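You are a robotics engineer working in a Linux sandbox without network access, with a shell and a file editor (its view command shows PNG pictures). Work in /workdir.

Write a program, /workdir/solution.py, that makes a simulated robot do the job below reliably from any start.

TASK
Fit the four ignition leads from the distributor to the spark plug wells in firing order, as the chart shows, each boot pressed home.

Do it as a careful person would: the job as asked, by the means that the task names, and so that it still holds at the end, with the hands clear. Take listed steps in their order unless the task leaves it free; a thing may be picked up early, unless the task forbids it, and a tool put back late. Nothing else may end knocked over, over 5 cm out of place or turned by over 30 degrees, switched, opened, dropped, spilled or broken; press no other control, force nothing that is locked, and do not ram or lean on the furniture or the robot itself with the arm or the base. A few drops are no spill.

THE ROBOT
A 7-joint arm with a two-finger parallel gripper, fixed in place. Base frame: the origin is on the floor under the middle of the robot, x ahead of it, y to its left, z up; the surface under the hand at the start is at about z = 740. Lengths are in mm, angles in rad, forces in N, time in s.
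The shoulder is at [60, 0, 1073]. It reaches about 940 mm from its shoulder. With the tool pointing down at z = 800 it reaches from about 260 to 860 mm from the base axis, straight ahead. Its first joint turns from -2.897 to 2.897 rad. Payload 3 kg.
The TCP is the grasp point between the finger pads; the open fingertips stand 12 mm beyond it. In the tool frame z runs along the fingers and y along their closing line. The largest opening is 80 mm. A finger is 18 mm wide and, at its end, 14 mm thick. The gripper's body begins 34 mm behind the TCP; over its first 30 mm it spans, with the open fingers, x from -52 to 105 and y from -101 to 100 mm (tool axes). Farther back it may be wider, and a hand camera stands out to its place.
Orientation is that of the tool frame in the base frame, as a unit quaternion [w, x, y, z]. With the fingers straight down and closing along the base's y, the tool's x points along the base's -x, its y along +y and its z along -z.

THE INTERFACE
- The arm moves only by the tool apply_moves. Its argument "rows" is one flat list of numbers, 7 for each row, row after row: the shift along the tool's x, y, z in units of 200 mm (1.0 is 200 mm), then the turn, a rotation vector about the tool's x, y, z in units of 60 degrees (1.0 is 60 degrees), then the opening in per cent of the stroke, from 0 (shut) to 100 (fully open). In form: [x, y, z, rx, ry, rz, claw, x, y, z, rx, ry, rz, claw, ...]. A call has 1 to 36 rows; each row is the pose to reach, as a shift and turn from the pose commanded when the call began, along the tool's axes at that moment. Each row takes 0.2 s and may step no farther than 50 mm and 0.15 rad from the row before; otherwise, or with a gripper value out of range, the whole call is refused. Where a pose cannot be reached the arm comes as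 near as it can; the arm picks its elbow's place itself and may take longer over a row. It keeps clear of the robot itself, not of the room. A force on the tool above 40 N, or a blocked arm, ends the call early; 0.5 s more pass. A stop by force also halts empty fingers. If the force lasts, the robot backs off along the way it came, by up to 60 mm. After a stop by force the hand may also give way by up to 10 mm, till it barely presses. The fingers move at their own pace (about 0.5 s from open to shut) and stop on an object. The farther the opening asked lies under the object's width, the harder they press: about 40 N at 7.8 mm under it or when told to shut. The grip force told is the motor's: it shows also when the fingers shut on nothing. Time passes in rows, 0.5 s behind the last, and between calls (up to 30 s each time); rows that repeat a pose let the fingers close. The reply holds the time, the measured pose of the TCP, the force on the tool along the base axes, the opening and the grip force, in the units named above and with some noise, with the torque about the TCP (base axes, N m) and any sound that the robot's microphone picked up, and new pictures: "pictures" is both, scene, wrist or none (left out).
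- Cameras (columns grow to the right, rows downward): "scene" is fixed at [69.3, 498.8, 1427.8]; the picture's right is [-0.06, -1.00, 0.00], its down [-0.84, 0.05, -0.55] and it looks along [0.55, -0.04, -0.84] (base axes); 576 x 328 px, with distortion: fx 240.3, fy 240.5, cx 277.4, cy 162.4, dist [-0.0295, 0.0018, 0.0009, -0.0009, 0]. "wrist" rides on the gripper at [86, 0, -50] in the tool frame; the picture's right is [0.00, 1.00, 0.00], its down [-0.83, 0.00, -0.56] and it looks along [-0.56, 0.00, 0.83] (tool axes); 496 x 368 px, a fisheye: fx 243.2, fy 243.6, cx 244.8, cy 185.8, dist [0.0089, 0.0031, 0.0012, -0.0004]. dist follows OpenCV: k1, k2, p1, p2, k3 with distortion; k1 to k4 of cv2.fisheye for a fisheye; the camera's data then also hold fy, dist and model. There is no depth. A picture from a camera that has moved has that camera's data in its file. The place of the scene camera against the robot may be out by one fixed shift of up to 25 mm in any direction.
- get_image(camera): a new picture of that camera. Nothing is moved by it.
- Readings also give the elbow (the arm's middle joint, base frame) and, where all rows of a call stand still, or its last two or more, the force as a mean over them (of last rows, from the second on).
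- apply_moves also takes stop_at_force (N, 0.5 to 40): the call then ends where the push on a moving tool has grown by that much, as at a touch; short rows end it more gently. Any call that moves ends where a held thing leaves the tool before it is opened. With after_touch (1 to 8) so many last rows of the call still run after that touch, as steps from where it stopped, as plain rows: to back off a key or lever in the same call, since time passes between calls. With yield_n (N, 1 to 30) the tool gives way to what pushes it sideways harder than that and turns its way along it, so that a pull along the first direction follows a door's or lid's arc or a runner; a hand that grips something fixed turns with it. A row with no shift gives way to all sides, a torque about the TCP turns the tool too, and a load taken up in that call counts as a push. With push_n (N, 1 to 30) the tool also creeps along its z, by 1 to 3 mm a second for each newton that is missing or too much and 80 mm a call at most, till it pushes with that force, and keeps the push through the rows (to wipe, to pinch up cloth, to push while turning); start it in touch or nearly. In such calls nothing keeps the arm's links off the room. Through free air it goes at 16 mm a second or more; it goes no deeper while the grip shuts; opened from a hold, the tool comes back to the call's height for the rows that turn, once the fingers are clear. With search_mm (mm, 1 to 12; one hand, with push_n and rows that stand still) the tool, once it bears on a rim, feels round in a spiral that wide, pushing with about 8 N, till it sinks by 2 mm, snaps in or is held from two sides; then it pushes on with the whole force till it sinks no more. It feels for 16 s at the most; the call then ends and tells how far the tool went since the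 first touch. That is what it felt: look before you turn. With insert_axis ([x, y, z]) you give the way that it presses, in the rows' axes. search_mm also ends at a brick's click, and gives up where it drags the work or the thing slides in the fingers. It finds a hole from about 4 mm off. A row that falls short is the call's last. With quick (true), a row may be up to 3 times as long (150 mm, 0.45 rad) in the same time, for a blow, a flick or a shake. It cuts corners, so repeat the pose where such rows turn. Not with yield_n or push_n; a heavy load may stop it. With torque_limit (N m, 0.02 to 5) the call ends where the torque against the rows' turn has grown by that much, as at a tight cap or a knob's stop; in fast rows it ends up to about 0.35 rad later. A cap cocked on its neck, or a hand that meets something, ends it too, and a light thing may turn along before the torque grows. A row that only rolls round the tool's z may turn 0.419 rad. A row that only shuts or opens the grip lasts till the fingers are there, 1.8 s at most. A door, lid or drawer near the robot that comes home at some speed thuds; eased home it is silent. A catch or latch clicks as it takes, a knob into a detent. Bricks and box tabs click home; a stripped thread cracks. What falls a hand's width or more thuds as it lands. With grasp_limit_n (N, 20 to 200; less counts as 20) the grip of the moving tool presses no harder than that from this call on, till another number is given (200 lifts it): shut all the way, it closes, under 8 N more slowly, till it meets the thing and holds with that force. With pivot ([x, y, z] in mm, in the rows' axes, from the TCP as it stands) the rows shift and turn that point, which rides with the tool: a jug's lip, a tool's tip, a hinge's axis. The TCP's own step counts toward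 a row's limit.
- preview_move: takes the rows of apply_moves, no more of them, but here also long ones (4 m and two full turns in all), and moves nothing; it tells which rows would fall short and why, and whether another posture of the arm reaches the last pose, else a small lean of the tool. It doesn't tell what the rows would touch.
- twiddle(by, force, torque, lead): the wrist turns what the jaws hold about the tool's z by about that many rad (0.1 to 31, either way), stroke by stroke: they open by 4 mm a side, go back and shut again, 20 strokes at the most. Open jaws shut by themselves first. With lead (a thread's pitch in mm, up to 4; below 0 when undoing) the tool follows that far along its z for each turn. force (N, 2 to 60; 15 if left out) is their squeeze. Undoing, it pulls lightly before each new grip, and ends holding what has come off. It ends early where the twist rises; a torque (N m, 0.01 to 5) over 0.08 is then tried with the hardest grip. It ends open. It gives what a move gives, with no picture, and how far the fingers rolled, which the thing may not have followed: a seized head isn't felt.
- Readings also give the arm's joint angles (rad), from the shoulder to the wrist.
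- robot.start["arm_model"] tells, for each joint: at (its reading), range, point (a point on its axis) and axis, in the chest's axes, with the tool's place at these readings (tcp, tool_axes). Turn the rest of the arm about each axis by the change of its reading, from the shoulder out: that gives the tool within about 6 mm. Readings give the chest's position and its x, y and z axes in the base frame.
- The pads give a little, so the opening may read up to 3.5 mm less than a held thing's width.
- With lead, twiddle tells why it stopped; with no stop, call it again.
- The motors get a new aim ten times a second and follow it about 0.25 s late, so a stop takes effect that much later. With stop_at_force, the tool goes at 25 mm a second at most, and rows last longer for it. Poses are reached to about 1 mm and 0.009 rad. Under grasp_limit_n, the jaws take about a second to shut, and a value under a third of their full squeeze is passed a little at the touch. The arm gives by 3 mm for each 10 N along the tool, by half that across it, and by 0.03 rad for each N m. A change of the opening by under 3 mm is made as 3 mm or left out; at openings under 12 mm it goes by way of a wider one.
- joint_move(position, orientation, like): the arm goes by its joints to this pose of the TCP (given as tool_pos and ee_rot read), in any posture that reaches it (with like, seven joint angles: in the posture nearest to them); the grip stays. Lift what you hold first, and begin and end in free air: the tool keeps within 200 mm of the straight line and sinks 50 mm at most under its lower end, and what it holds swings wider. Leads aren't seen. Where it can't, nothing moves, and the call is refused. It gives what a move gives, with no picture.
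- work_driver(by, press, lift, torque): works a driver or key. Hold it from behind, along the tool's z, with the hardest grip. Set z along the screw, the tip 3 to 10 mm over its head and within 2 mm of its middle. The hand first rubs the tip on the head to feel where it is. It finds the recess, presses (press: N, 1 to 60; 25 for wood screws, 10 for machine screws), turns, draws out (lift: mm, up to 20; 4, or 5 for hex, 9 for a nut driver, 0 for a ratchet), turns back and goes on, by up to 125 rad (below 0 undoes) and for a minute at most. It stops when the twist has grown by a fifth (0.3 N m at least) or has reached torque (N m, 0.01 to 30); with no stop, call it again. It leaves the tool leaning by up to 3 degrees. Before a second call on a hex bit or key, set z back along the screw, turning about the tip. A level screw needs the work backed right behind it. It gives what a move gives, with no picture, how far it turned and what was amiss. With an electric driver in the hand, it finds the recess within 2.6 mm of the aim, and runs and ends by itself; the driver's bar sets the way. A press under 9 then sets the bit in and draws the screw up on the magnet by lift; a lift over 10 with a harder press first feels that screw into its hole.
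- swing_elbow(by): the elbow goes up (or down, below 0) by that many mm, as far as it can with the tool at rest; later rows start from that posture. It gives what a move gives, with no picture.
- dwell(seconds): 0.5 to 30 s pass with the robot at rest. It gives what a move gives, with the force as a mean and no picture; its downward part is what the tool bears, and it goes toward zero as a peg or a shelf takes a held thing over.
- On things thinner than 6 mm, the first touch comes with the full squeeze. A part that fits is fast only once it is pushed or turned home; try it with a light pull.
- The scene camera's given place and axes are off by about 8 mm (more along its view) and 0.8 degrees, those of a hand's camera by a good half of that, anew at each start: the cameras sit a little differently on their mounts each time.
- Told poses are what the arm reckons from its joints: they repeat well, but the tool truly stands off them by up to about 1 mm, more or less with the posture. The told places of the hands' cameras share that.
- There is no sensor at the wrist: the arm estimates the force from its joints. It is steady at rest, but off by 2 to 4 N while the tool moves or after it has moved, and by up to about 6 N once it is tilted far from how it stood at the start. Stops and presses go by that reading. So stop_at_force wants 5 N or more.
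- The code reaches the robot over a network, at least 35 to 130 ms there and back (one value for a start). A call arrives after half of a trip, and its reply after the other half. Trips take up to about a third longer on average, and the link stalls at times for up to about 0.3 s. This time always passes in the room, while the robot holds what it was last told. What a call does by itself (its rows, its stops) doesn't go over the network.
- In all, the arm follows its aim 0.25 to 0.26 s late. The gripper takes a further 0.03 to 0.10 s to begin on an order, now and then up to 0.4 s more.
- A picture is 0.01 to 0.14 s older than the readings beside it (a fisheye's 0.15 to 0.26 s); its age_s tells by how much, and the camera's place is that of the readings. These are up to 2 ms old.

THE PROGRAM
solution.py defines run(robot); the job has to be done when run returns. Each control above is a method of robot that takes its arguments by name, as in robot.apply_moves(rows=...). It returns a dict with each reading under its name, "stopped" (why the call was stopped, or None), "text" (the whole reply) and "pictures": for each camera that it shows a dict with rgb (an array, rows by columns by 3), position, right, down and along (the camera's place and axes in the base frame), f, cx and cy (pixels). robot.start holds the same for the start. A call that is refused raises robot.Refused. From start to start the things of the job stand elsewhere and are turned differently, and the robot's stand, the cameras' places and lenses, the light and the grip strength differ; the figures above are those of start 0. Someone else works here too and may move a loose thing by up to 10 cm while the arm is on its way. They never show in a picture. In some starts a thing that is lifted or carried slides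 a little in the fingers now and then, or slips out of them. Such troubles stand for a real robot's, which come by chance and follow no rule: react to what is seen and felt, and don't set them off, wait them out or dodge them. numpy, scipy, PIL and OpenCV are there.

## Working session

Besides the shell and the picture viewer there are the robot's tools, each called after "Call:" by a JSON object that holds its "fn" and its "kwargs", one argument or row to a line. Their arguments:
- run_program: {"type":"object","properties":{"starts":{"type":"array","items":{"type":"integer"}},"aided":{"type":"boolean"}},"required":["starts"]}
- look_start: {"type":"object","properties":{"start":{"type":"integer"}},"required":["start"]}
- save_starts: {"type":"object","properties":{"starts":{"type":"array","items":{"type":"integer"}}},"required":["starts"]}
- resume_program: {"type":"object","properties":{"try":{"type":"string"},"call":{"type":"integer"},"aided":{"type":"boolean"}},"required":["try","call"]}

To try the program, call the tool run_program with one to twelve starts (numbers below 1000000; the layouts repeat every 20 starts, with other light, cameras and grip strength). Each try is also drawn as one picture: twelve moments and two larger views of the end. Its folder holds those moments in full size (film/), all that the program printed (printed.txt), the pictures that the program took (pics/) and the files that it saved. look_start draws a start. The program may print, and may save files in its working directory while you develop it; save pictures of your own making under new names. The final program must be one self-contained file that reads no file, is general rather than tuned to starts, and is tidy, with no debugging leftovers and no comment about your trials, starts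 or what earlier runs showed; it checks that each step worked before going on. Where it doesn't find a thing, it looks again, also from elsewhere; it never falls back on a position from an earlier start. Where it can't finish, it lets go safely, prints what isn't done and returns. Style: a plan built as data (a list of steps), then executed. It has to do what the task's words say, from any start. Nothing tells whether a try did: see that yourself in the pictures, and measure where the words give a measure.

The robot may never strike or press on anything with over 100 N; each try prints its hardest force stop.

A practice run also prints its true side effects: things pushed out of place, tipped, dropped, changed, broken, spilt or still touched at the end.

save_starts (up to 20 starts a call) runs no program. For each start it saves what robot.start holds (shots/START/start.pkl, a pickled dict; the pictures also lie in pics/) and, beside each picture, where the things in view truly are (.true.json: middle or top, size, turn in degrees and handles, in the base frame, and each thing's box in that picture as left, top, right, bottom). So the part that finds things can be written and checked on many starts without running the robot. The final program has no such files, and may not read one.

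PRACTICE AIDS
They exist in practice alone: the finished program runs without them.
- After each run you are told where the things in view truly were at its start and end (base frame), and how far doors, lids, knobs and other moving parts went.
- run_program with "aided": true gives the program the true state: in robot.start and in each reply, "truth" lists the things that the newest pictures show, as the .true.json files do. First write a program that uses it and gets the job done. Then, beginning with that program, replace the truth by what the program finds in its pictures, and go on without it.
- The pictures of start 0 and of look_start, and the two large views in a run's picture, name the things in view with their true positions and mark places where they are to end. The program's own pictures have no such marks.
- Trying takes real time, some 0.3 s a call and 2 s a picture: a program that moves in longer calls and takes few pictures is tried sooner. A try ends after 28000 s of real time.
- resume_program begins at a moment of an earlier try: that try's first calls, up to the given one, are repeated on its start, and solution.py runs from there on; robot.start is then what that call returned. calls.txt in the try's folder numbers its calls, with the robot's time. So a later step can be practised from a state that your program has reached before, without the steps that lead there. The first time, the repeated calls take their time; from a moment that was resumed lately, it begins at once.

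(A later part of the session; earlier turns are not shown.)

```bash
cd /workdir && cat src/f_arm.py src/g_touch.py dev/hooks.py build.py
```

```text
# ---------------------------------------------------------------- the arm

STANCES = np.array([(0, 0)] + [(side * swivel, -side * roll) for swivel, roll in (
    (1.2, 0.8), (1.15, 2.3), (0.6, 0.4), (0.3, 1.8), (1.7, 1.0), (2.1, 1.2)) for side in (1, -1)])  # joints 3 and 5


class Lost(Trouble):
    """The held thing left the fingers."""


class Kinematics:
    """The arm's joints, for sorting out many poses at once."""

    def __init__(self, start):
        model, chest = start["arm_model"], np.array(start["chest position"])
        self.home = np.array(model["at"])
        self.low, self.high = np.array(model["range"]).T
        self.points, self.axes = np.array(model["point"]) + chest, unit(model["axis"])
        self.tcp, self.tool_axes = np.array(model["tcp"]) + chest, np.array(model["tool_axes"]).T
        self.shoulder = self.points[0]
        self.mast = np.array([-157, 150 * np.sign(start["pictures"]["scene"]["position"][1])])

    def forward(self, joints):
        rotation, shift = np.tile(np.eye(3), (len(joints), 1, 1)), np.zeros((len(joints), 3))
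        points, axes = [], []
        for point, axis, angle in zip(self.points, self.axes, (joints - self.home).T[..., None, None]):
            points.append(rotation @ point + shift)
            axes.append(rotation @ axis)
            skew = np.cross(np.eye(3), axis)
            rotation = rotation @ (np.eye(3) + np.sin(angle) * skew + (1 - np.cos(angle)) * (skew @ skew))
            shift = points[-1] - rotation @ point
        return rotation @ self.tcp + shift, rotation @ self.tool_axes, np.stack(points, 1), np.stack(axes, 1)

    def solve(self, places, axes, joints, rounds=30):
        """The joint angles for these poses that lie nearest to the given ones, and what error is left."""
        for _ in range(rounds):
            tcp, tool_axes, points, hinges = self.forward(joints)
            twist = np.cross(tool_axes, axes, axis=-2).sum(2) / 2
            cosine = (np.sum(tool_axes * axes, (1, 2)) - 1) / 2
            error = np.hstack([(places - tcp) / 300, unit(twist) * np.arctan2(norm(twist), cosine)[:, None]])
            lever = np.concatenate([np.cross(hinges, tcp[:, None] - points) / 300, hinges], 2)
            step = lever @ np.linalg.solve(lever.transpose(0, 2, 1) @ lever + 1e-3 * np.eye(6), error[..., None])
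            joints = np.clip(joints + step[..., 0] / np.maximum(1, np.abs(step).max(1) / 0.4), self.low, self.high)
        return joints, norm(error)

    def ease(self, joints, error):
        """How far postures are from the joints' ends, a straight wrist or arm, a low elbow and the camera's mast."""
        to_ends = np.minimum(joints - self.low, self.high - joints).min(1)
        elbow = self.forward(joints)[2][:, 3]
        room = np.min([to_ends, np.abs(joints[:, 5]), joints[:, 3] - 0.55, (elbow[:, 2] - self.shoulder[2] + 40) / 250,
                       (norm(elbow[:, :2] - self.mast) - 110) / 200], 0)
        return np.where(error < 0.01, np.minimum(room, 0.5), -1)

    def trail(self, places, axes, joints):
        """The least ease on each path (a row of poses) when it is begun in these postures."""
        ease = 1
        for knot in range(places.shape[1]):
            joints, error = self.solve(places[:, knot], axes[:, knot], joints, rounds=3)
            ease = np.minimum(ease, self.ease(joints, error))
        return ease

    def postures(self, places, axes, stances=STANCES):
        """For each path, the best posture to begin it in and its least ease on the way."""
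        count = len(stances)
        swivel, roll = np.tile(stances, (len(places), 1)).T
        places, axes = np.repeat(places, count, 0), np.repeat(axes, count, 0)
        seeds = np.tile([0, 0, 0, 2.1, 0, 0.9, 0], (len(places), 1))
        seeds[:, 0], seeds[:, 1] = azimuth_of(places[:, 0] - self.shoulder) - swivel, 0.2 + 0.5 * np.abs(swivel)
        seeds[:, 2], seeds[:, 4] = swivel, roll
        left = self.forward(seeds)[1].transpose(0, 2, 1) @ axes[:, 0]
        middle = (self.low[6] + self.high[6]) / 2
        seeds[:, 6] = middle + wrap(np.arctan2(left[:, 1, 0] - left[:, 0, 1], left[:, 0, 0] + left[:, 1, 1]) - middle)
        first, _ = self.solve(places[:, 0], axes[:, 0], np.clip(seeds, self.low, self.high))
        ease = self.trail(places, axes, first)
        best = (ease - 0.04 * np.abs(swivel) - 0.02 * np.abs(roll)).reshape(-1, count).argmax(1)
        best += np.arange(0, len(ease), count)
        return first[best], ease[best]

    def polar(self, places, axes):
        """Poses as bearing, reach and height round the shoulder, heading off the bearing, and tilt."""
        offset = places - self.shoulder
        bearing = azimuth_of(offset)
        heading = azimuth_of(-(turn(swing(axes[..., 2], -UP)) @ axes)[..., 0])
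        tilt = rotvec_of(lean(heading, 0).transpose(0, 2, 1) @ axes)
        return np.column_stack([bearing, norm(offset[:, :2]), places[:, 2],
                                wrap(heading - bearing - np.pi / 4) + np.pi / 4, tilt])

    def arc(self, start, goal, count):
        """Poses from start to goal that go round the shoulder and keep the wrist within its turn."""
        ends = self.polar(np.array([start[0], goal[0]]), np.array([start[1], goal[1]]))
        way = np.linspace(*ends, count + 1)[1:]
        places = self.shoulder * [1, 1, 0] + way[:, 1:2] * level(way[:, 0]) + way[:, 2:3] * UP
        return list(zip(places, lean(way[:, 0] + way[:, 3], 0) @ turn(way[:, 4:])))


class Arm:
    """The robot's controls. A pose is a pair: the TCP's place and the tool's axes as columns."""

    def __init__(self, robot):
        self.robot, self.reading = robot, robot.start
        self.kinematics = Kinematics(robot.start)
        self.opening = 80.0
        self.mount = np.zeros(7)

    @property
    def pose(self):
        w, x, y, z = self.reading["ee_rot"]
        return np.array(self.reading["tool_pos"], float), Rotation.from_quat([x, y, z, w]).as_matrix()

    @property
    def force(self):
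        return np.array(self.reading.get("mean force", self.reading["contact_force"]), float)

    @property
    def joints(self):
        return np.array(self.reading["joint angles"], float)

    @property
    def width(self):
        return self.reading["gripper_width"]

    @property
    def holding(self):
        return self.opening == 0 and self.width > 2

    def offsets(self, path):
        """The shifts and turns, along the tool's axes, from the present pose to those of a path."""
        place, axes = self.pose
        offsets = [np.zeros(6)]
        for goal, goal_axes in path:
            short = rotvec_of(axes.T @ goal_axes)
            rotvec = min((short, short - 2 * np.pi * unit(short)), key=lambda r: norm(r - offsets[-1][3:]))
            offsets.append(np.concatenate([(goal - place) @ axes, rotvec]))
        return np.array(offsets)

    def rows(self, offsets):
        scaled = np.column_stack([offsets / np.repeat([200, np.pi / 3], 3), np.full(len(offsets), self.opening / 0.8)])
        return scaled.ravel().tolist()

    def can_follow(self, path):
        offsets = self.offsets(path)[1:]
        offsets = offsets[np.unique(np.linspace(0, len(offsets) - 1, 36).round().astype(int))]
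        try:
            reply = self.robot.preview_move(rows=self.rows(offsets))
        except self.robot.Refused as refusal:
            note("preview refused", refusal)  # DEV
            return False
        if "would fall short" in reply: note("preview", reply["text"][:200])  # DEV
        return "would fall short" not in reply

    def follow(self, path, step=40.0, swivel=0.13, rest=0, **options):
        """Go through these poses by at most step and swivel in a row; False if a touch ended it."""
        while True:
            knots, rows, owners = self.offsets(path), [], []
            for index, (start, goal) in enumerate(zip(knots, knots[1:])):
                change = goal - start
                count = int(np.ceil(max(norm(change[:3]) / step, norm(change[3:]) / swivel, 1)))
                rows += list(np.linspace(start, goal, count + 1)[1:])
                owners += [index] * count
            room = 36 - rest
            rows = rows[:room]
            self.reading = self.robot.apply_moves(rows=self.rows(np.array(rows + rows[-1:] * rest)), **options)
            note_move(self, path)  # DEV
            if self.reading["stopped"]:
                return False
            if len(owners) <= room:
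                return True
            path = path[owners[room]:]

    def travel(self, path, **options):
        """Follow a path through free air to its end."""
        if not self.follow(path, **options):
            if self.opening == 0 and not self.holding:
                raise Lost("it left the fingers")
            raise Trouble(f"the arm was stopped: {self.reading['stopped']}")
        if norm(self.pose[0] - path[-1][0]) > 25:
            raise Trouble("the arm fell short")

    def swing_to(self, pose, joints):
        """Go by the joints to a pose, in this posture."""
        x, y, z, w = Rotation.from_matrix(pose[1]).as_quat().tolist()
        self.reading = self.robot.joint_move(position=pose[0].tolist(), orientation=[w, x, y, z], like=joints.tolist())
        note_move(self, [pose])  # DEV
        if self.reading["stopped"]:
            raise Trouble(f"the arm was stopped: {self.reading['stopped']}")

    def shift(self, by, **options):
        place, axes = self.pose
        return self.follow([(place + by, axes)], **options)

    def set_jaws(self, opening):
        self.opening = opening
        self.shift(0, rest=2)

    def photo(self, camera="wrist"):
        reply = self.robot.get_image(camera=camera)
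        picture = reply["pictures"][camera]
        note_picture(self, camera, picture, reply)  # DEV
        if camera == "scene":
            return View(picture)
        return View(picture, self.pose, hand_outline(self.pose, self.width)).remount(self.mount)



# ---------------------------------------------------------------- feeling for a seat's mouth

PLAY = 0.7  # between a tip and the wall of its hole
ROUNDING = 3.0  # the radius of a tip's edge
DAB_DEPTH = 9.0


def bell(x):
    """A bell curve with long tails."""
    return (1 + x * x / 3) ** -2


def sinking(kind, offsets, slopes):
    """How far the middle of a tip sinks under a hole's rim, so far off its middle and leaning so along x."""
    hole, flat = kind.tip_radius + PLAY, kind.tip_radius - ROUNDING
    rim = hole * level(span(0, 345, 15) * DEG)[:, :2] - offsets[:, None]
    beyond = norm(rim) - kind.tip_radius
    edge = ROUNDING - np.sqrt(ROUNDING ** 2 - np.clip(beyond + ROUNDING, 0, ROUNDING) ** 2)
    wall = np.maximum(beyond, 0) / np.maximum(slopes[:, None] * unit(rim)[..., 0], 0.02)
    on_face = np.hypot(offsets[:, 0] + flat * np.sign(slopes), offsets[:, 1]) > hole
    on_rim = (edge + wall - rim[..., 0] * slopes[:, None]).min(1)
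    return np.where(on_face, -flat * np.abs(slopes), np.minimum(on_rim, DAB_DEPTH))


class Hunch:
    """The odds of how a boot truly sits in the hand: its tip ahead, aside and along, and its lean."""

    def __init__(self, held, seat):
        self.held, self.seat = held, seat
        self.directions = np.array([-hand_side(held.axis), [0, 1, 0]])
        self.ticks = span(-18, 18, 0.3), span(-3.6, 3.6, 0.3), span(-21, 21, 3) * DEG, span(-6, 6, 0.25)
        ahead, aside, leaning, along = np.meshgrid(*self.ticks, indexing="ij", sparse=True)
        lever = GRIP_BACK + held.kind.tip_length
        self.odds = ((bell(leaning / 0.03) + 0.05 * bell(leaning / 0.15)) * bell((ahead + lever * leaning) / 1.5)
                     * bell(aside / 0.6) * bell((along + lever * leaning ** 2 / 2) / 1.5))

    def best(self):
        """The boot in the tool frame as it most likely sits."""
        odds = ndimage.gaussian_filter(self.odds, (1.5, 1.5, 0, 0))
        row, column = np.unravel_index(odds.sum((2, 3)).argmax(), odds.shape[:2])
        leaning = np.average(self.ticks[2], weights=odds[row, column].sum(1))
        along = np.average(self.ticks[3], weights=odds[row, column].sum(0))
        tip = self.held.tip + np.array([self.ticks[0][row], self.ticks[1][column]]) @ self.directions + along * self.held.axis
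        axis = unit(self.held.axis - np.tan(leaning) * self.directions[0])
        return Boot(self.held.kind, tip - self.held.kind.tip_length * axis, axis)

    def learn(self, pose):
        """Take in that the tip met something with the hand in this pose."""
        boot, directions = self.held.out_of(pose), self.directions @ pose[1].T
        flat = unit(directions * [1, 1, 0])
        cases = lattice(*self.ticks[:3])
        tips = boot.tip + cases[:, :2] @ directions - self.seat.shoulder
        sunk = sinking(boot.kind, tips @ flat.T, np.tan(cases[:, 2] - np.arcsin(boot.axis @ flat[0])))[:, None]
        spread = 0.2 + 0.15 * np.maximum(sunk, 0)
        self.odds *= (bell((tips[:, 2:] - self.ticks[3] + sunk) / spread) / spread + 0.002).reshape(self.odds.shape)
        self.odds /= self.odds.sum()
import pickle, time
LOG=[]; TAG=['']
def fmt(x):
    if isinstance(x,np.ndarray): return np.array2string(x,precision=2 if np.abs(x).max(initial=0)<10 else 1,suppress_small=True,max_line_width=250)
    if isinstance(x,(float,np.floating)): return f'{x:.2f}'
    return str(x)
OFFLINE=__name__=='lib'
def note(*a):
    s=' '.join(fmt(x) for x in a)
    if OFFLINE: print(s)
    else: open('notes.txt','a').write(s+'\n')
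def note_move(arm,path):
    r=arm.reading
    note('   mv',r['t'],path[-1][0],'err',arm.pose[0]-path[-1][0],'F',arm.force.round(1),'w',arm.width,'q',np.array(r['joint angles']),(r['stopped'] or '')[:90],'HEARD '+str(r.get('heard')) if 'heard' in r['text'] else '')
def note_picture(arm,camera,picture,reply):
    d=dict(picture); d['rgb']=cv2.imencode('.png',np.asarray(d['rgb']))[1]
    note('   pic',len(LOG),camera,TAG[0])
    LOG.append(reply.get('truth'))
    pickle.dump(dict(picture=d,camera=camera,pose=arm.pose,width=arm.width,mount=arm.mount.copy(),truth=reply.get('truth'),tag=TAG[0],t=arm.reading['t']),open('pics.pkl','ab'))
def read_log(folder):
    f=open(folder+'/pics.pkl','rb'); out=[]
    while True:
        try: d=pickle.load(f)
        except EOFError: return out
        d['picture']['rgb']=cv2.imdecode(d['picture']['rgb'],1)
        v=View(d['picture'],d['pose'],hand_outline(d['pose'],d['width'])).remount(np.append(d['mount'],0)[:7]) if d['camera']=='wrist' else View(d['picture'])
        v.tag=d['tag']; v.t=d['t']; v.truth=d.get('truth'); out.append(v)

def note_truth(tag,boot):
    T=[t for x in LOG[-1:] if x for t in x if ('spark' if boot.kind is PLUG else 'distributor') in t['name']]
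    c=boot.at(-3 if boot.kind is PLUG else -9.5)
    if T:
        t=min(T,key=lambda t:norm(c-t['centre'])); note('  truth',tag,'est-true',c-t['centre'],'tilt',np.arccos(-boot.axis[2])/DEG,t.get('tilt'),'yaw',t.get('yaw'))
def note_state(job,tag):
    pickle.dump(dict(tag=tag,n=len(LOG),engine=(job.room.engine.origin,job.room.engine.azimuth),chart=(job.room.chart.origin,job.room.chart.azimuth),mount=job.arm.mount,
        leads=[({k.name:(b.shoulder,b.axis) for k,b in l.boots.items()},l.line) for l in job.room.leads]),open('state.pkl','ab'))
def describe(job,p):
    x=job.arm.kinematics.polar(p[0][None],p[1][None])[0]
    return f"{job.room.engine.local(p[0]).round().astype(int).tolist()} h{wrap(x[0]+x[3]-job.room.engine.azimuth)/DEG:.0f} t{(x[4:6]/DEG).round().astype(int).tolist()}"
def note_plan(job,move):
    note("  move cost",move.cost,"alpha",round(np.arctan2(move.held.axis[0],move.held.axis[2])/DEG),move.held.shoulder,describe(job,move.path[1]),'->',describe(job,move.path[-1]),'q',move.joints)
def note_hang(arm):
    T=[t for x in LOG[-1:] if x for t in x if 'distributor' in t['name']]
    if T:
        t=min(T,key=lambda t:norm(arm.pose[0]-t['centre'])); y=unit(arm.pose[1][:,1]*[1,1,0])
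        note('  hang ahead/left/up',(t['centre']-arm.pose[0])@np.array([np.cross(y,UP),y,UP]).T,'tilt',t.get('tilt'))
"""python build.py [dev|final] [extra files...]: joins src/ into solution.py (or lib.py for offline use)"""
import sys,glob,re
mode=sys.argv[1]; extra=sys.argv[2:]
text=''.join(open(f).read() for f in sorted(glob.glob('/workdir/src/*.py')))
if mode=='final':
    text=''.join(l for l in text.splitlines(True) if not l.rstrip().endswith('# DEV'))
else:
    text+='\n'+open('/workdir/dev/hooks.py').read()+''.join('\n'+open(f).read() for f in extra)
open('/workdir/lib.py' if mode=='lib' else '/workdir/solution.py','w').write(text.rstrip()+'\n')
```

```bash
cd /workdir && cat src/g_plan.py
```

```text
# ---------------------------------------------------------------- planning moves

HIGH = 375.0  # a height of the TCP over the table that clears the chart and the fitted leads
GRIP_BACK = 19.0  # the fingers take a boot this far behind its shoulder
APPROACH = 60.0
WELL_ANGLES = (40, 45, -70, -80)  # between fingers and boot: holds that suit both the table and the wells
LIFT_ANGLES = (90, -90, 70, -70, 55, 110, -110, -125, -140)
STANDING_ANGLES = (30, 40, 50, 60, -30, -40, -50, -60, -75)


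def stacked(paths):
    return np.array([[pose[0] for pose in path] for path in paths]), np.array([[pose[1] for pose in path] for path in paths])


def held_boot(kind, angle, offset):
    """A boot in the tool frame: at an angle to the fingers, its axis this far toward their tips."""
    axis = np.array([np.sin(angle), 0, np.cos(angle)])
    return Boot(kind, GRIP_BACK * axis - offset * hand_side(axis), axis)


def holds_at(kind, angles):
    return [held_boot(kind, angle * DEG, offset) for angle in angles for offset in ((4, 10) if kind is CABLE else (2, 7.3))]


def hand_side(axis):
    """The direction, in the tool frame, from a held boot's axis to the hand."""
    return np.sign(axis[0]) * unit([axis[2], 0, -axis[0]])


def way_out(held):
    """The direction, in the tool frame, in which the open hand leaves a boot."""
    return unit(hand_side(held.axis) - UP)


def hang_of(held, side):
    """Where, in the tool frame, a lead's other boot hangs beside a plug boot that is held upright."""
    return 52 * side * np.sign(held.axis[0]) * np.array([0, 1, 0]) - 18 * (held.axis[0] > 0) * hand_side(held.axis)


def poses_round(held, boot, step):
    """Tool poses all round a boot's axis in which it would sit in the hand as held does."""
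    first, second = across(boot.axis)
    rolls = np.arange(0, 360, step)[:, None] * DEG
    closing = np.cos(rolls) * first + np.sin(rolls) * second
    outer = np.stack(np.broadcast_arrays(boot.axis, closing, np.cross(boot.axis, closing)), -1)
    axes = outer @ np.array([held.axis, [0, 1, 0], np.cross(held.axis, [0, 1, 0])])
    return boot.shoulder - axes @ held.shoulder, axes


def aligned(axes, held, boot):
    """The tool pose, turned least from these axes, that puts the held boot where this boot is."""
    axes = turn(swing(axes @ held.axis, boot.axis)) @ axes
    return boot.shoulder - axes @ held.shoulder, axes


def swept(distance, places, axes, parts, way):
    """The clearance at these poses and at three more along a way from each."""
    return np.array([clearance(distance, places + share * way, axes, parts) for share in (0, 0.25, 0.6, 1)])


def at_height(place, height):
    return np.append(place[:2], height)


def shortfall(gap, wanted):
    return np.maximum(wanted - gap, 0)


@dataclass
class Option:
    """One way to hold a boot at one end of a move."""
    held: Boot
    pose: tuple
    cost: float

    @property
    def ready(self):
        """The pose from which the open hand comes in."""
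        return self.pose[0] + APPROACH * self.pose[1] @ way_out(self.held), self.pose[1]

    @property
    def hover(self):
        """The pose with the boot's tip just over its seat."""
        return self.pose[0] + UP * (self.held.kind.tip_length + 8), self.pose[1]

    def is_like(self, other):
        return self.held is other.held and np.sum(self.pose[1] * other.pose[1]) > 2.95 and norm(self.pose[0] - other.pose[0]) < 40


@dataclass
class Move:
    """A planned path of the hand with the hold that it has on a boot, and the posture to begin it in."""
    held: Boot
    path: list
    cost: float
    joints: np.ndarray = None
    landing: np.ndarray = None


class Planner:
    def __init__(self, arm, room):
        self.arm, self.room, self.kinematics = arm, room, arm.kinematics

    def within_reach(self, options, limit=500):
        """The cheapest options that the arm reaches, dearer where it has to strain."""
        options = sorted(options, key=lambda option: option.cost)[:limit]
        if not options:
            return []
        _, ease = self.kinematics.postures(*stacked([[option.pose] for option in options]), STANCES[:5])
        return [Option(option.held, option.pose, option.cost + 30 * shortfall(room, 0.3))
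                for option, room in zip(options, ease) if room > 0.08]

    def grasps(self, lead, boot, holds):
        """The ways to take a boot in these holds, which are given with a price each."""
        room = self.room
        fingers, body = hand_balls(jaw_opening(boot.kind))
        hand = np.concatenate([fingers, body])
        boots, cables, own = room.boot_distance(but=boot), room.cable_distance(but=lead), ball_distance([lead.cable_balls()])
        options = []
        for held, price in holds.items():
            places, axes = poses_round(held, boot, 7.5)
            way = APPROACH * axes @ way_out(held)
            body_gap, finger_gap = (swept(room.solid_distance, places, axes, part, way).min(0) for part in (body, fingers))
            free = (body_gap > 3) & (finger_gap > 0.8)
            places, axes, way = places[free], axes[free], way[free]
            cost = (price + norm(held.at(-GRIP_BACK)) / 2 + shortfall(body_gap[free], 8) + 5 * shortfall(finger_gap[free], 2.5)
                    + 6 * shortfall(swept(boots, places, axes, hand, way).min(0), 4)
                    + 1.5 * shortfall(swept(own, places, axes, hand, way), 3).sum(0)
                    + 0.3 * shortfall(swept(cables, places, axes, body, way), 5).sum(0)
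                    + 3 * shortfall(clearance(cables, places, axes, np.concatenate([fingers, hand_balls(0)[0]])), 3))
            options += [Option(held, pose, total) for *pose, total in zip(places, axes, cost)]
        return self.within_reach(options)

    def seatings(self, lead, seat, holds):
        """The ways to hold a boot, in these holds, as it goes down into its seat."""
        room = self.room
        fingers, body = hand_balls(2 * seat.kind.radius + 6)
        hand = np.concatenate([fingers, body])
        boots, cables = room.boot_distance(but=lead.boots.get(seat.kind)), room.cable_distance(but=lead)
        options = []
        for held in holds:
            places, axes = poses_round(held, seat, 7.5)
            way = 40 * axes @ way_out(held)
            gap = clearance(room.solid_distance, places, axes, body)
            cost = (shortfall(gap, 15) + shortfall(clearance(room.solid_distance, places + way, axes, body), 5) / 4
                    + 8 * shortfall(clearance(boots, places, axes, hand), 4)
                    + 0.25 * shortfall(swept(cables, places, axes, hand, 110 * UP), 8).sum(0))
            options += [Option(held, pose, price) for *pose, price, free in zip(places, axes, cost, gap > 4) if free]
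        return self.within_reach(options)

    def through(self, *poses):
        """A path through these poses with knots close together."""
        path = [poses[0]]
        for start, goal in zip(poses, poses[1:]):
            length = norm(goal[0] - start[0]) / 35 + norm(rotvec_of(start[1].T @ goal[1])) / 0.25
            path += self.kinematics.arc(start, goal, int(length) + 1)
        return path

    def workable(self, moves):
        """Those moves that the arm can go through, each with its posture, the best first."""
        if not moves:
            return []
        longest = max(len(move.path) for move in moves)
        places, axes = stacked([move.path + move.path[-1:] * (longest - len(move.path)) for move in moves])
        for move, *path, posture, ease in zip(moves, places, axes, *self.kinematics.postures(places, axes)):
            free = clearance(self.room.solid_distance, *path, hand_balls(0)[1]).min() > 3
            move.joints = posture
            move.cost += 60 * shortfall(ease, 0.3) if ease > 0.08 and free else np.inf
        return sorted((move for move in moves if np.isfinite(move.cost)), key=lambda move: move.cost)

    def aloft(self, pose):
        """A pose high over this one, with the fingers down, and drawn toward the engine if it is far out."""
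        place, axes = pose
        way = np.linspace(place, self.room.engine.world([0, -90, 0]), 30)
        near = np.append(norm((way - self.kinematics.shoulder)[:-1, :2]) < 660, True)
        return at_height(way[near.argmax()], self.room.table + HIGH), turn(swing(axes[:, 2], -UP)) @ axes

    def pickups(self, lead, boot, holds):
        """Moves that lift a loose lead by a boot."""
        grasps = sorted(self.grasps(lead, boot, holds), key=lambda grasp: grasp.cost)[:16]
        return self.workable([Move(grasp.held, [grasp.ready] + self.through(grasp.pose, grasp.hover, self.aloft(grasp.pose)),
                                   grasp.cost) for grasp in grasps])

    def layings(self, held):
        """Moves that lay a lifted lead on a free part of the table, where it is easy to take."""
        room, shoulder, moves = self.room, self.kinematics.shoulder, []
        cases = lattice(span(-600, 600, 25), span(-250, 200, 25), span(-50, 50, 25) * DEG)
        spots = room.engine.world(cases * [1, 1, 0]) + (held.kind.radius + 1 - COVER_HEIGHT) * UP
        frames = np.column_stack([spots, azimuth_of(spots - shoulder) + cases[:, 2]])
        lead_area = placed(frames, lattice((-45, 0, 45), span(-30, 190, 44), [0]))
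        hand_area = placed(frames, lattice((-105, 0, 105), span(-20, 140, 40), [45]))
        others = np.minimum(room.boot_distance()(lead_area), room.cable_distance()(lead_area))
        cost = (np.abs(norm((spots - shoulder)[:, :2]) - 500) / 8 + 8 * np.abs(cases[:, 2])
                + shortfall(room.table_margin(lead_area).min(1), 45) + shortfall(others, 25).sum(1) / 8
                + shortfall(room.solid_distance(hand_area).min(1), 20)
                + shortfall(room.engine_distance(lead_area).min(1), 20) / 2)
        for index in np.argsort(cost)[:30]:
            places, axes = poses_round(held, Boot(held.kind, spots[index], -level(frames[index, 3])), 90)
            upper = (axes @ hand_side(held.axis))[:, 2].argmax()
            end = Option(held, (places[upper], axes[upper]), cost[index])
            moves.append(Move(held, self.through(self.aloft(end.pose), end.hover) + [end.pose], end.cost))
        return self.workable(moves)

    def standing_places(self, lead, anchor):
        """Places on the cover where a lead's free boot can stand beside its seated one, and the cost of each."""
        room = self.room
        local = lattice(span(-150, 150, 4), span(-36, 36, 4), [0])
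        spots = room.engine.world(local)
        apart = norm((spots - anchor.shoulder)[:, :2])
        column = spots[:, None] + span(30, 180, 30)[:, None] * UP
        others = ball_distance([boot.balls() for other in room.leads if other is not lead for boot in other.boots.values()])
        cost = (shortfall(apart, 46) + shortfall(56, apart) / 2 + 0.6 * shortfall(([158, 45] - np.abs(local[:, :2])).min(1), 26)
                + 0.7 * shortfall(others(spots + 20 * UP), 32) + 0.15 * shortfall(room.cable_distance(but=lead)(column), 20).sum(1)
                + 0.3 * shortfall(norm(local[:, None] - WELLS).min(1), 14))
        return spots[cost < cost.min() + 25], cost[cost < cost.min() + 25]

    def landings(self, lead, seat, holds, side):
        """Ways to seat a plug boot, each with a place for the other boot, which hangs to this side of it."""
        spots, costs = self.standing_places(lead, seat)
        options = []
        for seating in self.seatings(lead, seat, holds):
            twist = wrap(azimuth_of(spots - seat.shoulder) - azimuth_of(seating.pose[1] @ hang_of(seating.held, side)))
            cost = costs + 20 * shortfall(0.35, np.abs(twist))
            options.append((Option(seating.held, seating.pose, seating.cost + cost.min()), spots[cost.argmin()]))
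        return sorted(options, key=lambda pair: pair[0].cost)

    def deliveries(self, lead, seat, holds, side, start):
        """Moves that bring a lifted plug boot to its well and set the other boot down on the cover."""
        engine, moves = self.room.engine, []
        gate = at_height(engine.world([np.clip(engine.local(start)[0], -230, 230), -30, 0]), start[2])
        for seating, spot in self.landings(lead, seat, holds, side):
            held, (end, axes) = seating.held, seating.pose
            if sum(move.held is held for move in moves) < 12:
                over = spot - axes @ (held.tip + hang_of(held, side))
                bearings = azimuth_of(np.array([start, gate, end]) - self.kinematics.shoulder)
                first, second = turn(np.outer(bearings[:2] - bearings[2], UP)) @ axes
                path = self.through((start, turn(swing(first[:, 2], -UP)) @ first), (gate, second), (at_height(over, start[2]), axes),
                                    (at_height(over, seating.hover[0][2]), axes), seating.hover)
                moves.append(Move(held, path + [seating.pose], seating.cost, landing=spot))
        return self.workable(moves)

    def tethered_path(self, grasp, seating, anchor):
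        """The way of a boot to its seat, over the other leads as far as its own cable lets it."""
        (start, start_axes), (end, end_axes) = grasp.pose, seating.pose
        top = 45 + max([end[2]] + [lead.line[:, 2].max() for lead in self.room.leads if anchor not in lead.boots.values()])

        def raised(place):
            rise = np.sqrt(max(235 ** 2 - norm((place - anchor.tail)[:2]) ** 2, 60 ** 2))
            return at_height(place, min(top, anchor.tail[2] + rise))

        return [grasp.ready] + self.through(grasp.pose, (start + 30 * UP, start_axes), (raised(start), start_axes),
                                            (raised(end), end_axes), seating.hover) + [seating.pose]

    def winding(self, options, anchor):
        """For each option: the wrist's heading, and how far round from straight ahead the cable's fixed end lies."""
        places, axes = (array[:, 0] for array in stacked([[option.pose] for option in options]))
        bearing, _, _, heading = self.kinematics.polar(places, axes).T[:4]
        facing = bearing + heading + np.pi * (options[0].held.axis[0] < 0)
        return facing, wrap(azimuth_of(anchor.tail - places) - facing)

    def transfers(self, lead, seat, anchor):
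        """Moves that take a boot to its seat while the lead's other boot, the anchor, is seated."""
        boot = lead.boots[seat.kind]
        holds = {held: 10 * abs(np.arccos(held.axis[2]) - 45 * DEG) for held in holds_at(boot.kind, STANDING_ANGLES)}
        grasps = self.grasps(lead, boot, holds)
        seatings = self.seatings(lead, seat, {grasp.held: None for grasp in grasps})
        note("   options", len(grasps), min([g.cost for g in grasps] + [999]), len(seatings), min([g.cost for g in seatings] + [999]))  # DEV
        pairs = []
        for held in holds:
            starts, ends = ([option for option in options if option.held is held] for options in (grasps, seatings))
            if not starts or not ends:
                continue
            cost = np.add.outer([option.cost for option in starts], [option.cost for option in ends])
            (facing, aside), (end_facing, end_aside) = self.winding(starts, anchor), self.winding(ends, anchor)
            sweep = wrap((end_facing + end_aside)[None] - (facing + aside)[:, None])
            spin = end_facing[None] - facing[:, None]
            cost += 25 * (shortfall(1.3, np.abs(aside))[:, None] + shortfall(1.3, np.abs(aside[:, None] + sweep - spin)))
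            cost += 2 * np.abs(spin - 2 * sweep)
            pairs += [(cost[i, j], starts[i], ends[j]) for i, j in np.argwhere(cost < cost.min() + 60)]
        chosen = []
        for cost, grasp, end in sorted(pairs, key=lambda pair: pair[0]):
            if len(chosen) < 60 and not any(grasp.is_like(other[1]) and end.is_like(other[2]) for other in chosen):
                chosen.append((cost, grasp, end))
        return self.workable([Move(grasp.held, self.tethered_path(grasp, end, anchor), cost) for cost, grasp, end in chosen])

    def route_gap(self, route):
        """The least gap between anything and the hand, its load or the forearm, on straight ways between postures."""
        joints = np.concatenate([np.linspace(a, b, 4 + int(np.abs(b - a).max() / 0.04)) for a, b in zip(route, route[1:])])
        places, axes, points, _ = self.kinematics.forward(joints)
        distance = self.room.any_distance()
        hand = np.concatenate(hand_balls(self.arm.opening))
        to_column = norm((carried(places, axes, hand) - self.kinematics.shoulder)[..., :2]) - hand[:, 3] - 110
        over_load = places[:, 2].min() - self.room.table - HIGH + 50 if self.arm.holding else np.inf
        return min(clearance(distance, places, axes, hand).min(), to_column.min(), over_load,
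                   distance(np.linspace(points[:, 3], points[:, 5], 5)).min() - 75)

    def routes(self, goal):
        """Ways through free air to a posture, as lists of postures, the best first."""
        kinematics, start = self.kinematics, self.arm.joints
        ends = np.array([start, goal])
        places, axes, _, _ = kinematics.forward(ends)
        bearing, reach, _, heading = kinematics.polar(places, axes).T[:4]
        above = kinematics.shoulder * [1, 1, 0] + np.clip(reach, 400, 660)[:, None] * level(bearing)
        above[:, 2] = np.maximum(places[:, 2], self.room.table + HIGH)
        raised = kinematics.solve(above, axes, ends)[0]
        plain = kinematics.postures(above[:, None] + 30 * UP, lean(bearing + np.clip(heading, -1.6, 3.1), 0)[:, None], STANCES[:1])[0]
        routes = [[goal], [raised[1], goal], [raised[0], goal], [*raised, goal], [raised[0], *plain, raised[1], goal]]
        way = stacked([kinematics.arc(*zip(above, axes), 4)[:-1]])
        between, error = kinematics.solve(way[0][0], way[1][0], np.linspace(*raised, 5)[1:-1])
        if kinematics.ease(between, error).min() > 0.05:
            routes.append([raised[0], *between, raised[1], goal])
        wanted = min(30, self.route_gap([start, start]) - 2, self.route_gap([goal, goal]) - 2)
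        return sorted(routes, key=lambda route: shortfall(self.route_gap([start] + route), wanted) + 0.1 * len(route))

    def viewpoints(self, target, eye, axes=None):
        """Poses, each with its posture, that show a target from as near to this eye point as may be."""
        bearing = azimuth_of(eye - self.kinematics.shoulder)
        angles = lattice(span(-100, 180, 20) * DEG, span(-50, 30, 10) * DEG) if axes is None else np.zeros((1, 2))
        axes = lean(bearing + angles[:, 0], angles[:, 1:]) if axes is None else axes[None]
        shifts = lattice((0, -50, -100, -160, -230, 60, 130), (0, 40, 90, 150, -50)) @ np.array([level(bearing), UP])
        eyes, axes = np.repeat(eye + shifts, len(axes), 0), np.tile(axes, (len(shifts), 1, 1))
        places = eyes - axes @ CAMERA_PLACE
        askew = np.arccos(np.clip(np.sum(unit(target - eyes) * (axes @ CAMERA_SIGHT), 1), -1, 1))
        cost = np.add.outer(norm(shifts) / 100, np.abs(angles + [0, 0.3]) @ [0.2, 0.2]).ravel() + 3 * askew ** 2
        cost += shortfall(clearance(self.room.any_distance(), places, axes, np.concatenate(hand_balls(80))), 25)
        cost += shortfall(norm((places - 150 * axes[..., 2] - self.kinematics.shoulder)[:, :2]), 290) / 20
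        for batch in np.array_split(np.argsort(cost), 1 + len(cost) // 60):
            joints, ease = self.kinematics.postures(places[batch, None], axes[batch, None], STANCES[:3])
            for index, posture in zip(batch[ease > 0.15], joints[ease > 0.15]):
                if cost[index] < 8:
                    yield (places[index], axes[index]), posture


def jaw_opening(kind):
    return 2 * kind.radius + 13
```

```bash
cd /workdir && cat src/h_job.py; cat dev/common.py dev/n.sh dev/v1.py
```

```text
# ---------------------------------------------------------------- the job

LANDINGS = {1: (60, 10, 0), 3: (60, 10, 0), 4: (24, 30, 30), 2: (45, 0, 0)}


class Job:
    def __init__(self, robot):
        self.arm = Arm(robot)
        self.room = self.planner = None
        self.seats = {}  # (cylinder, kind) -> the boot as it sits when home
        self.home = set()  # the keys of the seats that hold their boot
        self.lead_of = {}  # cylinder -> its lead, once one end is home
        self.firing_order = []

    # -- getting about

    def reach(self, pose, joints):
        """Bring the empty hand through free air to a pose, in this posture."""
        arm = self.arm
        for skip in range(4):
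            route = [arm.joints] + self.planner.routes(joints)[skip]
            stops = np.concatenate([np.linspace(a, b, 2 + int(np.abs((b - a) * [1, 1, 1, 1, 0.7, 1, 0.35]).max() / 1.2))[1:]
                                    for a, b in zip(route, route[1:])])
            poses = list(zip(*arm.kinematics.forward(stops)[:2]))[:-1] + [pose]
            try:
                for stop, posture in zip(poses, stops):
                    arm.swing_to(stop, posture)
                return
            except arm.robot.Refused as refusal:
                note("   refused", refusal, posture)  # DEV
                continue
        raise Trouble("the arm found no way")

    def look(self, target, eye, axes=None):
        for pose, joints in self.planner.viewpoints(target, eye, axes):
            self.reach(pose, joints)
            return self.arm.photo()
        raise Trouble("there is no place to look from")

    def look_round(self, sights):
        """Views of (target, eye) pairs in the engine frame."""
        return [self.look(*self.room.engine.world(pair)) for pair in sights]

    # -- steps

    def find_engine(self):
        arm = self.arm
        guess, _ = max((spot_engine(arm.photo(camera)) for camera in ("wrist", "scene")), key=lambda found: found[1])
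        self.room = Room(guess)
        self.planner = Planner(arm, self.room)
        views = self.look_round([((0, 40, 0), (0, -20, 330))])
        self.room = self.planner.room = Room(spot_engine(views[0])[0])
        engine = self.room.engine
        for heading, tilt, distance in ((-70, -10, 220), (0, -40, 190), (60, 0, 210), (130, -25, 200)):
            axes, target = lean(engine.azimuth + heading * DEG, tilt * DEG), engine.world([0, 40, 10])
            views.append(self.look(target, target - distance * axes @ CAMERA_SIGHT, axes))
        views += self.look_round([((-330, 30, -60), (-170, -40, 230)), ((-380, 30, -60), (-380, -90, 220)),
                                  ((330, 30, -60), (170, -40, 230)), ((380, 30, -60), (380, -90, 220))])
        arm.mount, engine, sockets = calibrate(views, engine)
        self.room.engine, self.room.chart, self.room.chart_half_width = engine, spot_chart(views, engine), 212.0
        chart = self.room.chart
        views.append(self.look(chart.world([0, 30, 60]), chart.world([0, -230, 270]), lean(chart.azimuth, 15 * DEG)))
        self.firing_order = read_chart(views, chart)
        first = collared_tower(views, sockets[4:])
        for place, cylinder in enumerate(self.firing_order):
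            self.seats[cylinder, PLUG] = Boot(PLUG, sockets[cylinder - 1], -UP)
            self.seats[cylinder, PIN] = Boot(PIN, sockets[4 + (first + place) % 4], -UP)
        self.list_loose_leads(views)

    def list_loose_leads(self, views):
        room = self.room
        sight = Sight(views, room.engine)
        places = room.engine.world(lattice(span(-620, 620, 5), span(-330, 330, 5), [-60]))
        boots = sight.boots_among(places[room.engine_distance(places) > 0])
        room.leads = list(self.lead_of.values())
        for plug in (boot for boot in boots if boot.kind is PLUG):
            lead = Lead({PLUG: plug}, sight.trace(plug))
            pins = [boot for boot in boots if boot.kind is PIN and norm(boot.tail - lead.line[-1]) < 30]
            if pins:
                lead.boots[PIN] = pins[0]
            room.leads.append(lead)
        note_state(self, "loose")  # DEV

    def study(self, boot, views=()):
        """Look at a boot closely from two sides; gives it as it now stands."""
        middle = boot.at(-12)
        toward = azimuth_of(self.arm.kinematics.shoulder - middle)
        views = list(views) + [self.look(middle, middle + 130 * level(toward + side) + 150 * UP) for side in (-1.2, 1.2)]
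        sight = Sight(views, self.room.engine)
        boots = sight.boots_among(middle + lattice(span(-130, 130, 5), span(-130, 130, 5), (0, 8)), [boot.kind])
        if not boots:
            raise Trouble(f"the {boot.kind.name} is not where it was")
        return min(boots, key=lambda found: norm(found.at(-12) - middle)), sight

    def take(self, move):
        """Go to the start of a move and close the fingers on its boot; gives the boot in the tool frame."""
        arm, (ready, grasp) = self.arm, move.path[:2]
        note_plan(self, move)  # DEV
        arm.set_jaws(jaw_opening(move.held.kind))
        self.reach(ready, move.joints)
        if not arm.can_follow(move.path):
            raise Trouble("the arm can't go that way")
        arm.photo()
        arm.travel([(grasp[0] + 0.2 * (ready[0] - grasp[0]), grasp[1])], step=15)
        arm.follow([grasp], step=4, stop_at_force=10)
        arm.photo()  # DEV
        boot = move.held.out_of(grasp)
        arm.set_jaws(0)
        if arm.width < 9:
            raise Trouble("the fingers did not close on the boot")
        held = boot.into(arm.pose)
        held.shoulder[1], held.axis = 0, unit(held.axis * [1, 0, 1])
        return held

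    def find_mouth(self, held, seat):
        """Dab the boot's tip round the seat's mouth, the likeliest spots first, until it sinks in."""
        arm = self.arm
        home, axes = aligned(arm.pose[1], held, seat)
        arm.photo()
        note_truth("held", held.out_of(arm.pose))  # DEV
        offsets = lattice(span(-9, 9, 0.5), span(-4, 4, 0.5))
        spots = home + seat.kind.tip_length * UP + offsets @ [np.cross(axes[:, 1], UP), axes[:, 1]]
        odds = (1 + norm(offsets / [3.2, 1.8]) ** 2) ** -3
        caught = ramp(norm(offsets[:, None] - offsets), 1.8, 0.9)
        for _ in range(24):
            spot, place = spots[(caught @ odds).argmax()], arm.pose[0]
            over = max(place[2], spot[2] - 1) + 3.5
            arm.follow([(at_height(place, over), axes), (at_height(spot, over), axes), (spot - 8 * UP, axes)],
                       step=2, stop_at_force=9)
            note("  try", (arm.pose[0] - home - seat.kind.tip_length * UP) @ np.array([np.cross(axes[:, 1], UP), axes[:, 1], UP]).T)  # DEV
            if arm.pose[0][2] < spot[2] - 5:
                return
            odds *= 1 - 0.95 * ramp(norm((spots - arm.pose[0])[:, :2]), 1.8, 0.9)
        raise Trouble("the boot found no way in")

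    def press_home(self, held, seat):
        """Press an entered boot down till it snaps; one that jams is let loose to right itself and taken anew."""
        arm = self.arm
        home, axes = aligned(arm.pose[1], held, seat)
        for force in (24, 28, 32, 32):
            arm.follow([(at_height(arm.pose[0], home[2] - 12), axes)], step=2, stop_at_force=force)
            note("  press", arm.pose[0] - home, "snap" in arm.reading["text"], arm.force)  # DEV
            if "snap" in arm.reading["text"]:
                return
            if force > 24:
                arm.set_jaws(2 * seat.kind.radius + 4)
                ahead = np.cross(axes[:, 1], UP)
                arm.shift(ahead * ((home - arm.pose[0]) @ ahead))
                arm.set_jaws(0)
        raise Trouble("the boot did not go home")

    def let_go(self, held):
        arm = self.arm
        arm.set_jaws(2 * held.kind.radius + 8)
        place, axes = arm.pose
        ways = 75 * unit([axes @ way_out(held), -axes[:, 2], UP - axes[:, 2], UP])
        hand = np.concatenate(hand_balls(arm.opening))
        for way in ways:
            if clearance(self.room.solid_distance, (place + way)[None], axes[None], hand)[0] > 5 and arm.can_follow([(place + way, axes)]):
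                break
        arm.shift(way, step=15, rest=1)

    def watch_leads(self, views=()):
        """Look over the engine and bring the places of the leads on it up to date."""
        room = self.room
        self.arm.set_jaws(80)
        views = list(views) + self.look_round([((20, 40, 70), (190, -110, 250)), ((0, 50, 70), (0, -130, 330)),
                                               ((-20, 40, 70), (-190, -110, 250)), ((0, 70, 70), (0, 70, 380))])
        sight = Sight(views, room.engine)
        for cylinder, lead in self.lead_of.items():
            plug = lead.boots[PLUG]
            if (cylinder, PIN) not in self.home:
                places = plug.shoulder + lattice(span(-150, 150, 5), span(-150, 150, 5), span(-60, 60, 5))
                places = places[room.engine_distance(places) > 4]
                end = sight.trace(plug)[-1]
                pins = sight.boots_among(places, [PIN])
                if not pins:
                    raise Trouble("the lead's free end is not in sight")
                lead.boots[PIN] = min(pins, key=lambda pin: norm(pin.tail - end))
                note("  free", room.engine.local(lead.boots[PIN].tip), lead.boots[PIN].axis @ room.engine.axes, "gap", norm(lead.boots[PIN].tail - end))  # DEV
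                note_truth("free", lead.boots[PIN])  # DEV
            lead.line = sight.trace(plug, lead.boots[PIN])
        note_state(self, "watch")  # DEV

    def seat_plug(self, cylinder):
        arm, room, seat = self.arm, self.room, self.seats[cylinder, PLUG]
        u, v, heading = LANDINGS[cylinder]
        landing = seat.shoulder + room.engine.axes @ [u, v, 0], room.engine.azimuth + heading * DEG
        loose = [lead for lead in room.leads if lead not in self.lead_of.values()]
        loose.sort(key=lambda lead: norm(lead.boots[PLUG].shoulder - arm.kinematics.shoulder) - 3 * lead.line[:, 2].max())
        for lead in loose:
            if self.planner.pickups(lead):
                break
        else:
            raise Trouble("no lead can be taken")
        lead.boots[PLUG], sight = self.study(lead.boots[PLUG])
        note_truth("study", lead.boots[PLUG])  # DEV
        lead.line = sight.trace(lead.boots[PLUG])
        moves = self.planner.pickups(lead)
        if not moves:
            raise Trouble("the lead can't be taken")
        held = self.take(moves[0])
        room.leads.remove(lead)
        arm.travel(moves[0].path[2:], step=25, swivel=0.1)
        arm.photo("scene"); note_hang(arm)  # DEV
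        move = self.planner.deliveries(lead, seat, held, *landing)[0]
        note_plan(self, move)  # DEV
        self.reach(move.path[0], move.joints)
        top = max(index for index, pose in enumerate(move.path) if pose[0][2] > move.path[0][0][2] - 1)
        arm.travel(move.path[:top + 1], step=25, swivel=0.1, rest=5)
        arm.photo("scene"); note_hang(arm)  # DEV
        arm.travel(move.path[top:-1], step=18)
        self.find_mouth(held, seat)
        self.press_home(held, seat)
        self.home.add((cylinder, PLUG))
        lead.boots, lead.line = {PLUG: seat}, np.concatenate([seat.at(-span(34, 190, 8)), landing[0] + span(0, 190, 8)[:, None] * UP])
        self.lead_of[cylinder] = lead
        room.leads.append(lead)
        self.let_go(held)

    def seat_pin(self, cylinder):
        lead, seat = self.lead_of[cylinder], self.seats[cylinder, PIN]
        self.watch_leads([self.arm.photo()])
        moves = self.planner.transfers(lead, seat, lead.boots[PLUG])
        if not moves:
            raise Trouble("the boot can't be taken")
        move = moves[0]
        held = self.take(move)
        for part in np.array_split(np.arange(2, len(move.path) - 1), 3):
            self.arm.travel([move.path[index] for index in part], step=18, swivel=0.1)
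            self.arm.photo("scene")  # DEV
        self.find_mouth(held, seat)
        self.press_home(held, seat)
        self.home.add((cylinder, PIN))
        lead.boots[PIN] = seat
        plug = lead.boots[PLUG]
        share = span(0, 1, 1 / 43)[:, None]
        lead.line = plug.tail + (seat.tail - plug.tail) * (1 - np.cos(np.pi * share)) / 2 + 135 * np.sin(np.pi * share) * UP
        self.let_go(held)
        self.arm.photo()


def run(robot):
    job = Job(robot)
    job.find_engine()
    for cylinder in job.firing_order:
        for step in (job.seat_plug, job.seat_pin):
            TAG[0] = f"{step.__name__}{cylinder}"; note("STEP", TAG[0])  # DEV
            try:
                step(cylinder)
            except Trouble as trouble:
                print(step.__name__, cylinder, trouble)
                return
    job.watch_leads()
import sys; sys.path.insert(0,'/workdir')
from lib import *
import lib,tools,pickle,glob,time
def states(folder):
    f=open(folder+'/state.pkl','rb'); out=[]
    while True:
        try: out.append(pickle.load(f))
        except EOFError: return out
def get(name):
    folder='/workdir/runs/'+name.replace('_','_start'); V=read_log(folder); S=states(folder)
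    for v in V:
        if v.tool is not None: v.remount(np.append(S[0]['mount'],0)[:7])
    return V,S,Frame(*S[0]['engine'])
def quiet(): lib.note=lambda *a:None
def truth_of(views,boot):
    T=[t for v in views if v.truth for t in v.truth if ('spark' if boot.kind is PLUG else 'distributor') in t['name']]
    c=boot.at(-3 if boot.kind is PLUG else -9.5); t=min(T,key=lambda t:norm(c-t['centre']))
    return c-t['centre'],t
def draw(view,boots,scale=4,size=60,gamma=0.6,lines=()):
    c=view.project(boots[0].at(-5)); im=np.asarray(view.picture['rgb'])
    M=np.array([[scale,0,scale*(size-c[0])],[0,scale,scale*(size-c[1])]]); o=cv2.warpAffine(im,M,(2*size*scale,)*2,flags=cv2.INTER_CUBIC)
    o=(255*(o/255.)**gamma).astype(np.uint8)
    for b,col in zip(boots,((255,255,0),(0,255,255),(255,0,255),(0,255,0))*4):
        P,_,u=outline(b,view)
        for p in view.project(P[u>0])@M[:,:2].T+M[:,2]: cv2.circle(o,tuple(np.round(p).astype(int)),1,col,-1)
    for l in lines:
        for p in view.project(l)@M[:,:2].T+M[:,2]: cv2.circle(o,tuple(np.round(p).astype(int)),1,(255,255,255),-1)
    return o
#!/bin/bash
# compact notes: n.sh run starts...
r=$1; shift
for s in "$@"; do echo "=== $s: $(tail -n 5 /workdir/runs/${r}_start$s/printed.txt | cut -c1-300)"; grep -v -E '^   (mv|pic)|^    found|^calib|^chart|^read|^collar' /workdir/runs/${r}_start$s/notes.txt | awk '/^  try/{sub(/^  try/,""); gsub(/ +/," "); t=t $0; next} {if(t!=""){print "  try" t; t=""}; print} END{if(t!="")print "  try" t}' | cut -c1-${W:-260}; done
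import sys; sys.path.insert(0,'/workdir')
from lib import *
import tools
ims=[]
for a in sys.argv[1:]:
    if '_' in a: V=read_log('runs/'+a.replace('_','_start')); name=a
    else:
        im=np.asarray(V[int(a)].picture['rgb']).copy()
        im=(255*(im/255.)**0.75).astype(np.uint8)
        im=cv2.resize(im,(496,368),interpolation=cv2.INTER_CUBIC); cv2.putText(im,f'{name}:{a}',(3,14),0,0.5,(255,255,0)); ims.append(im)
tools.save('v.png',tools.tile(ims,3))
```

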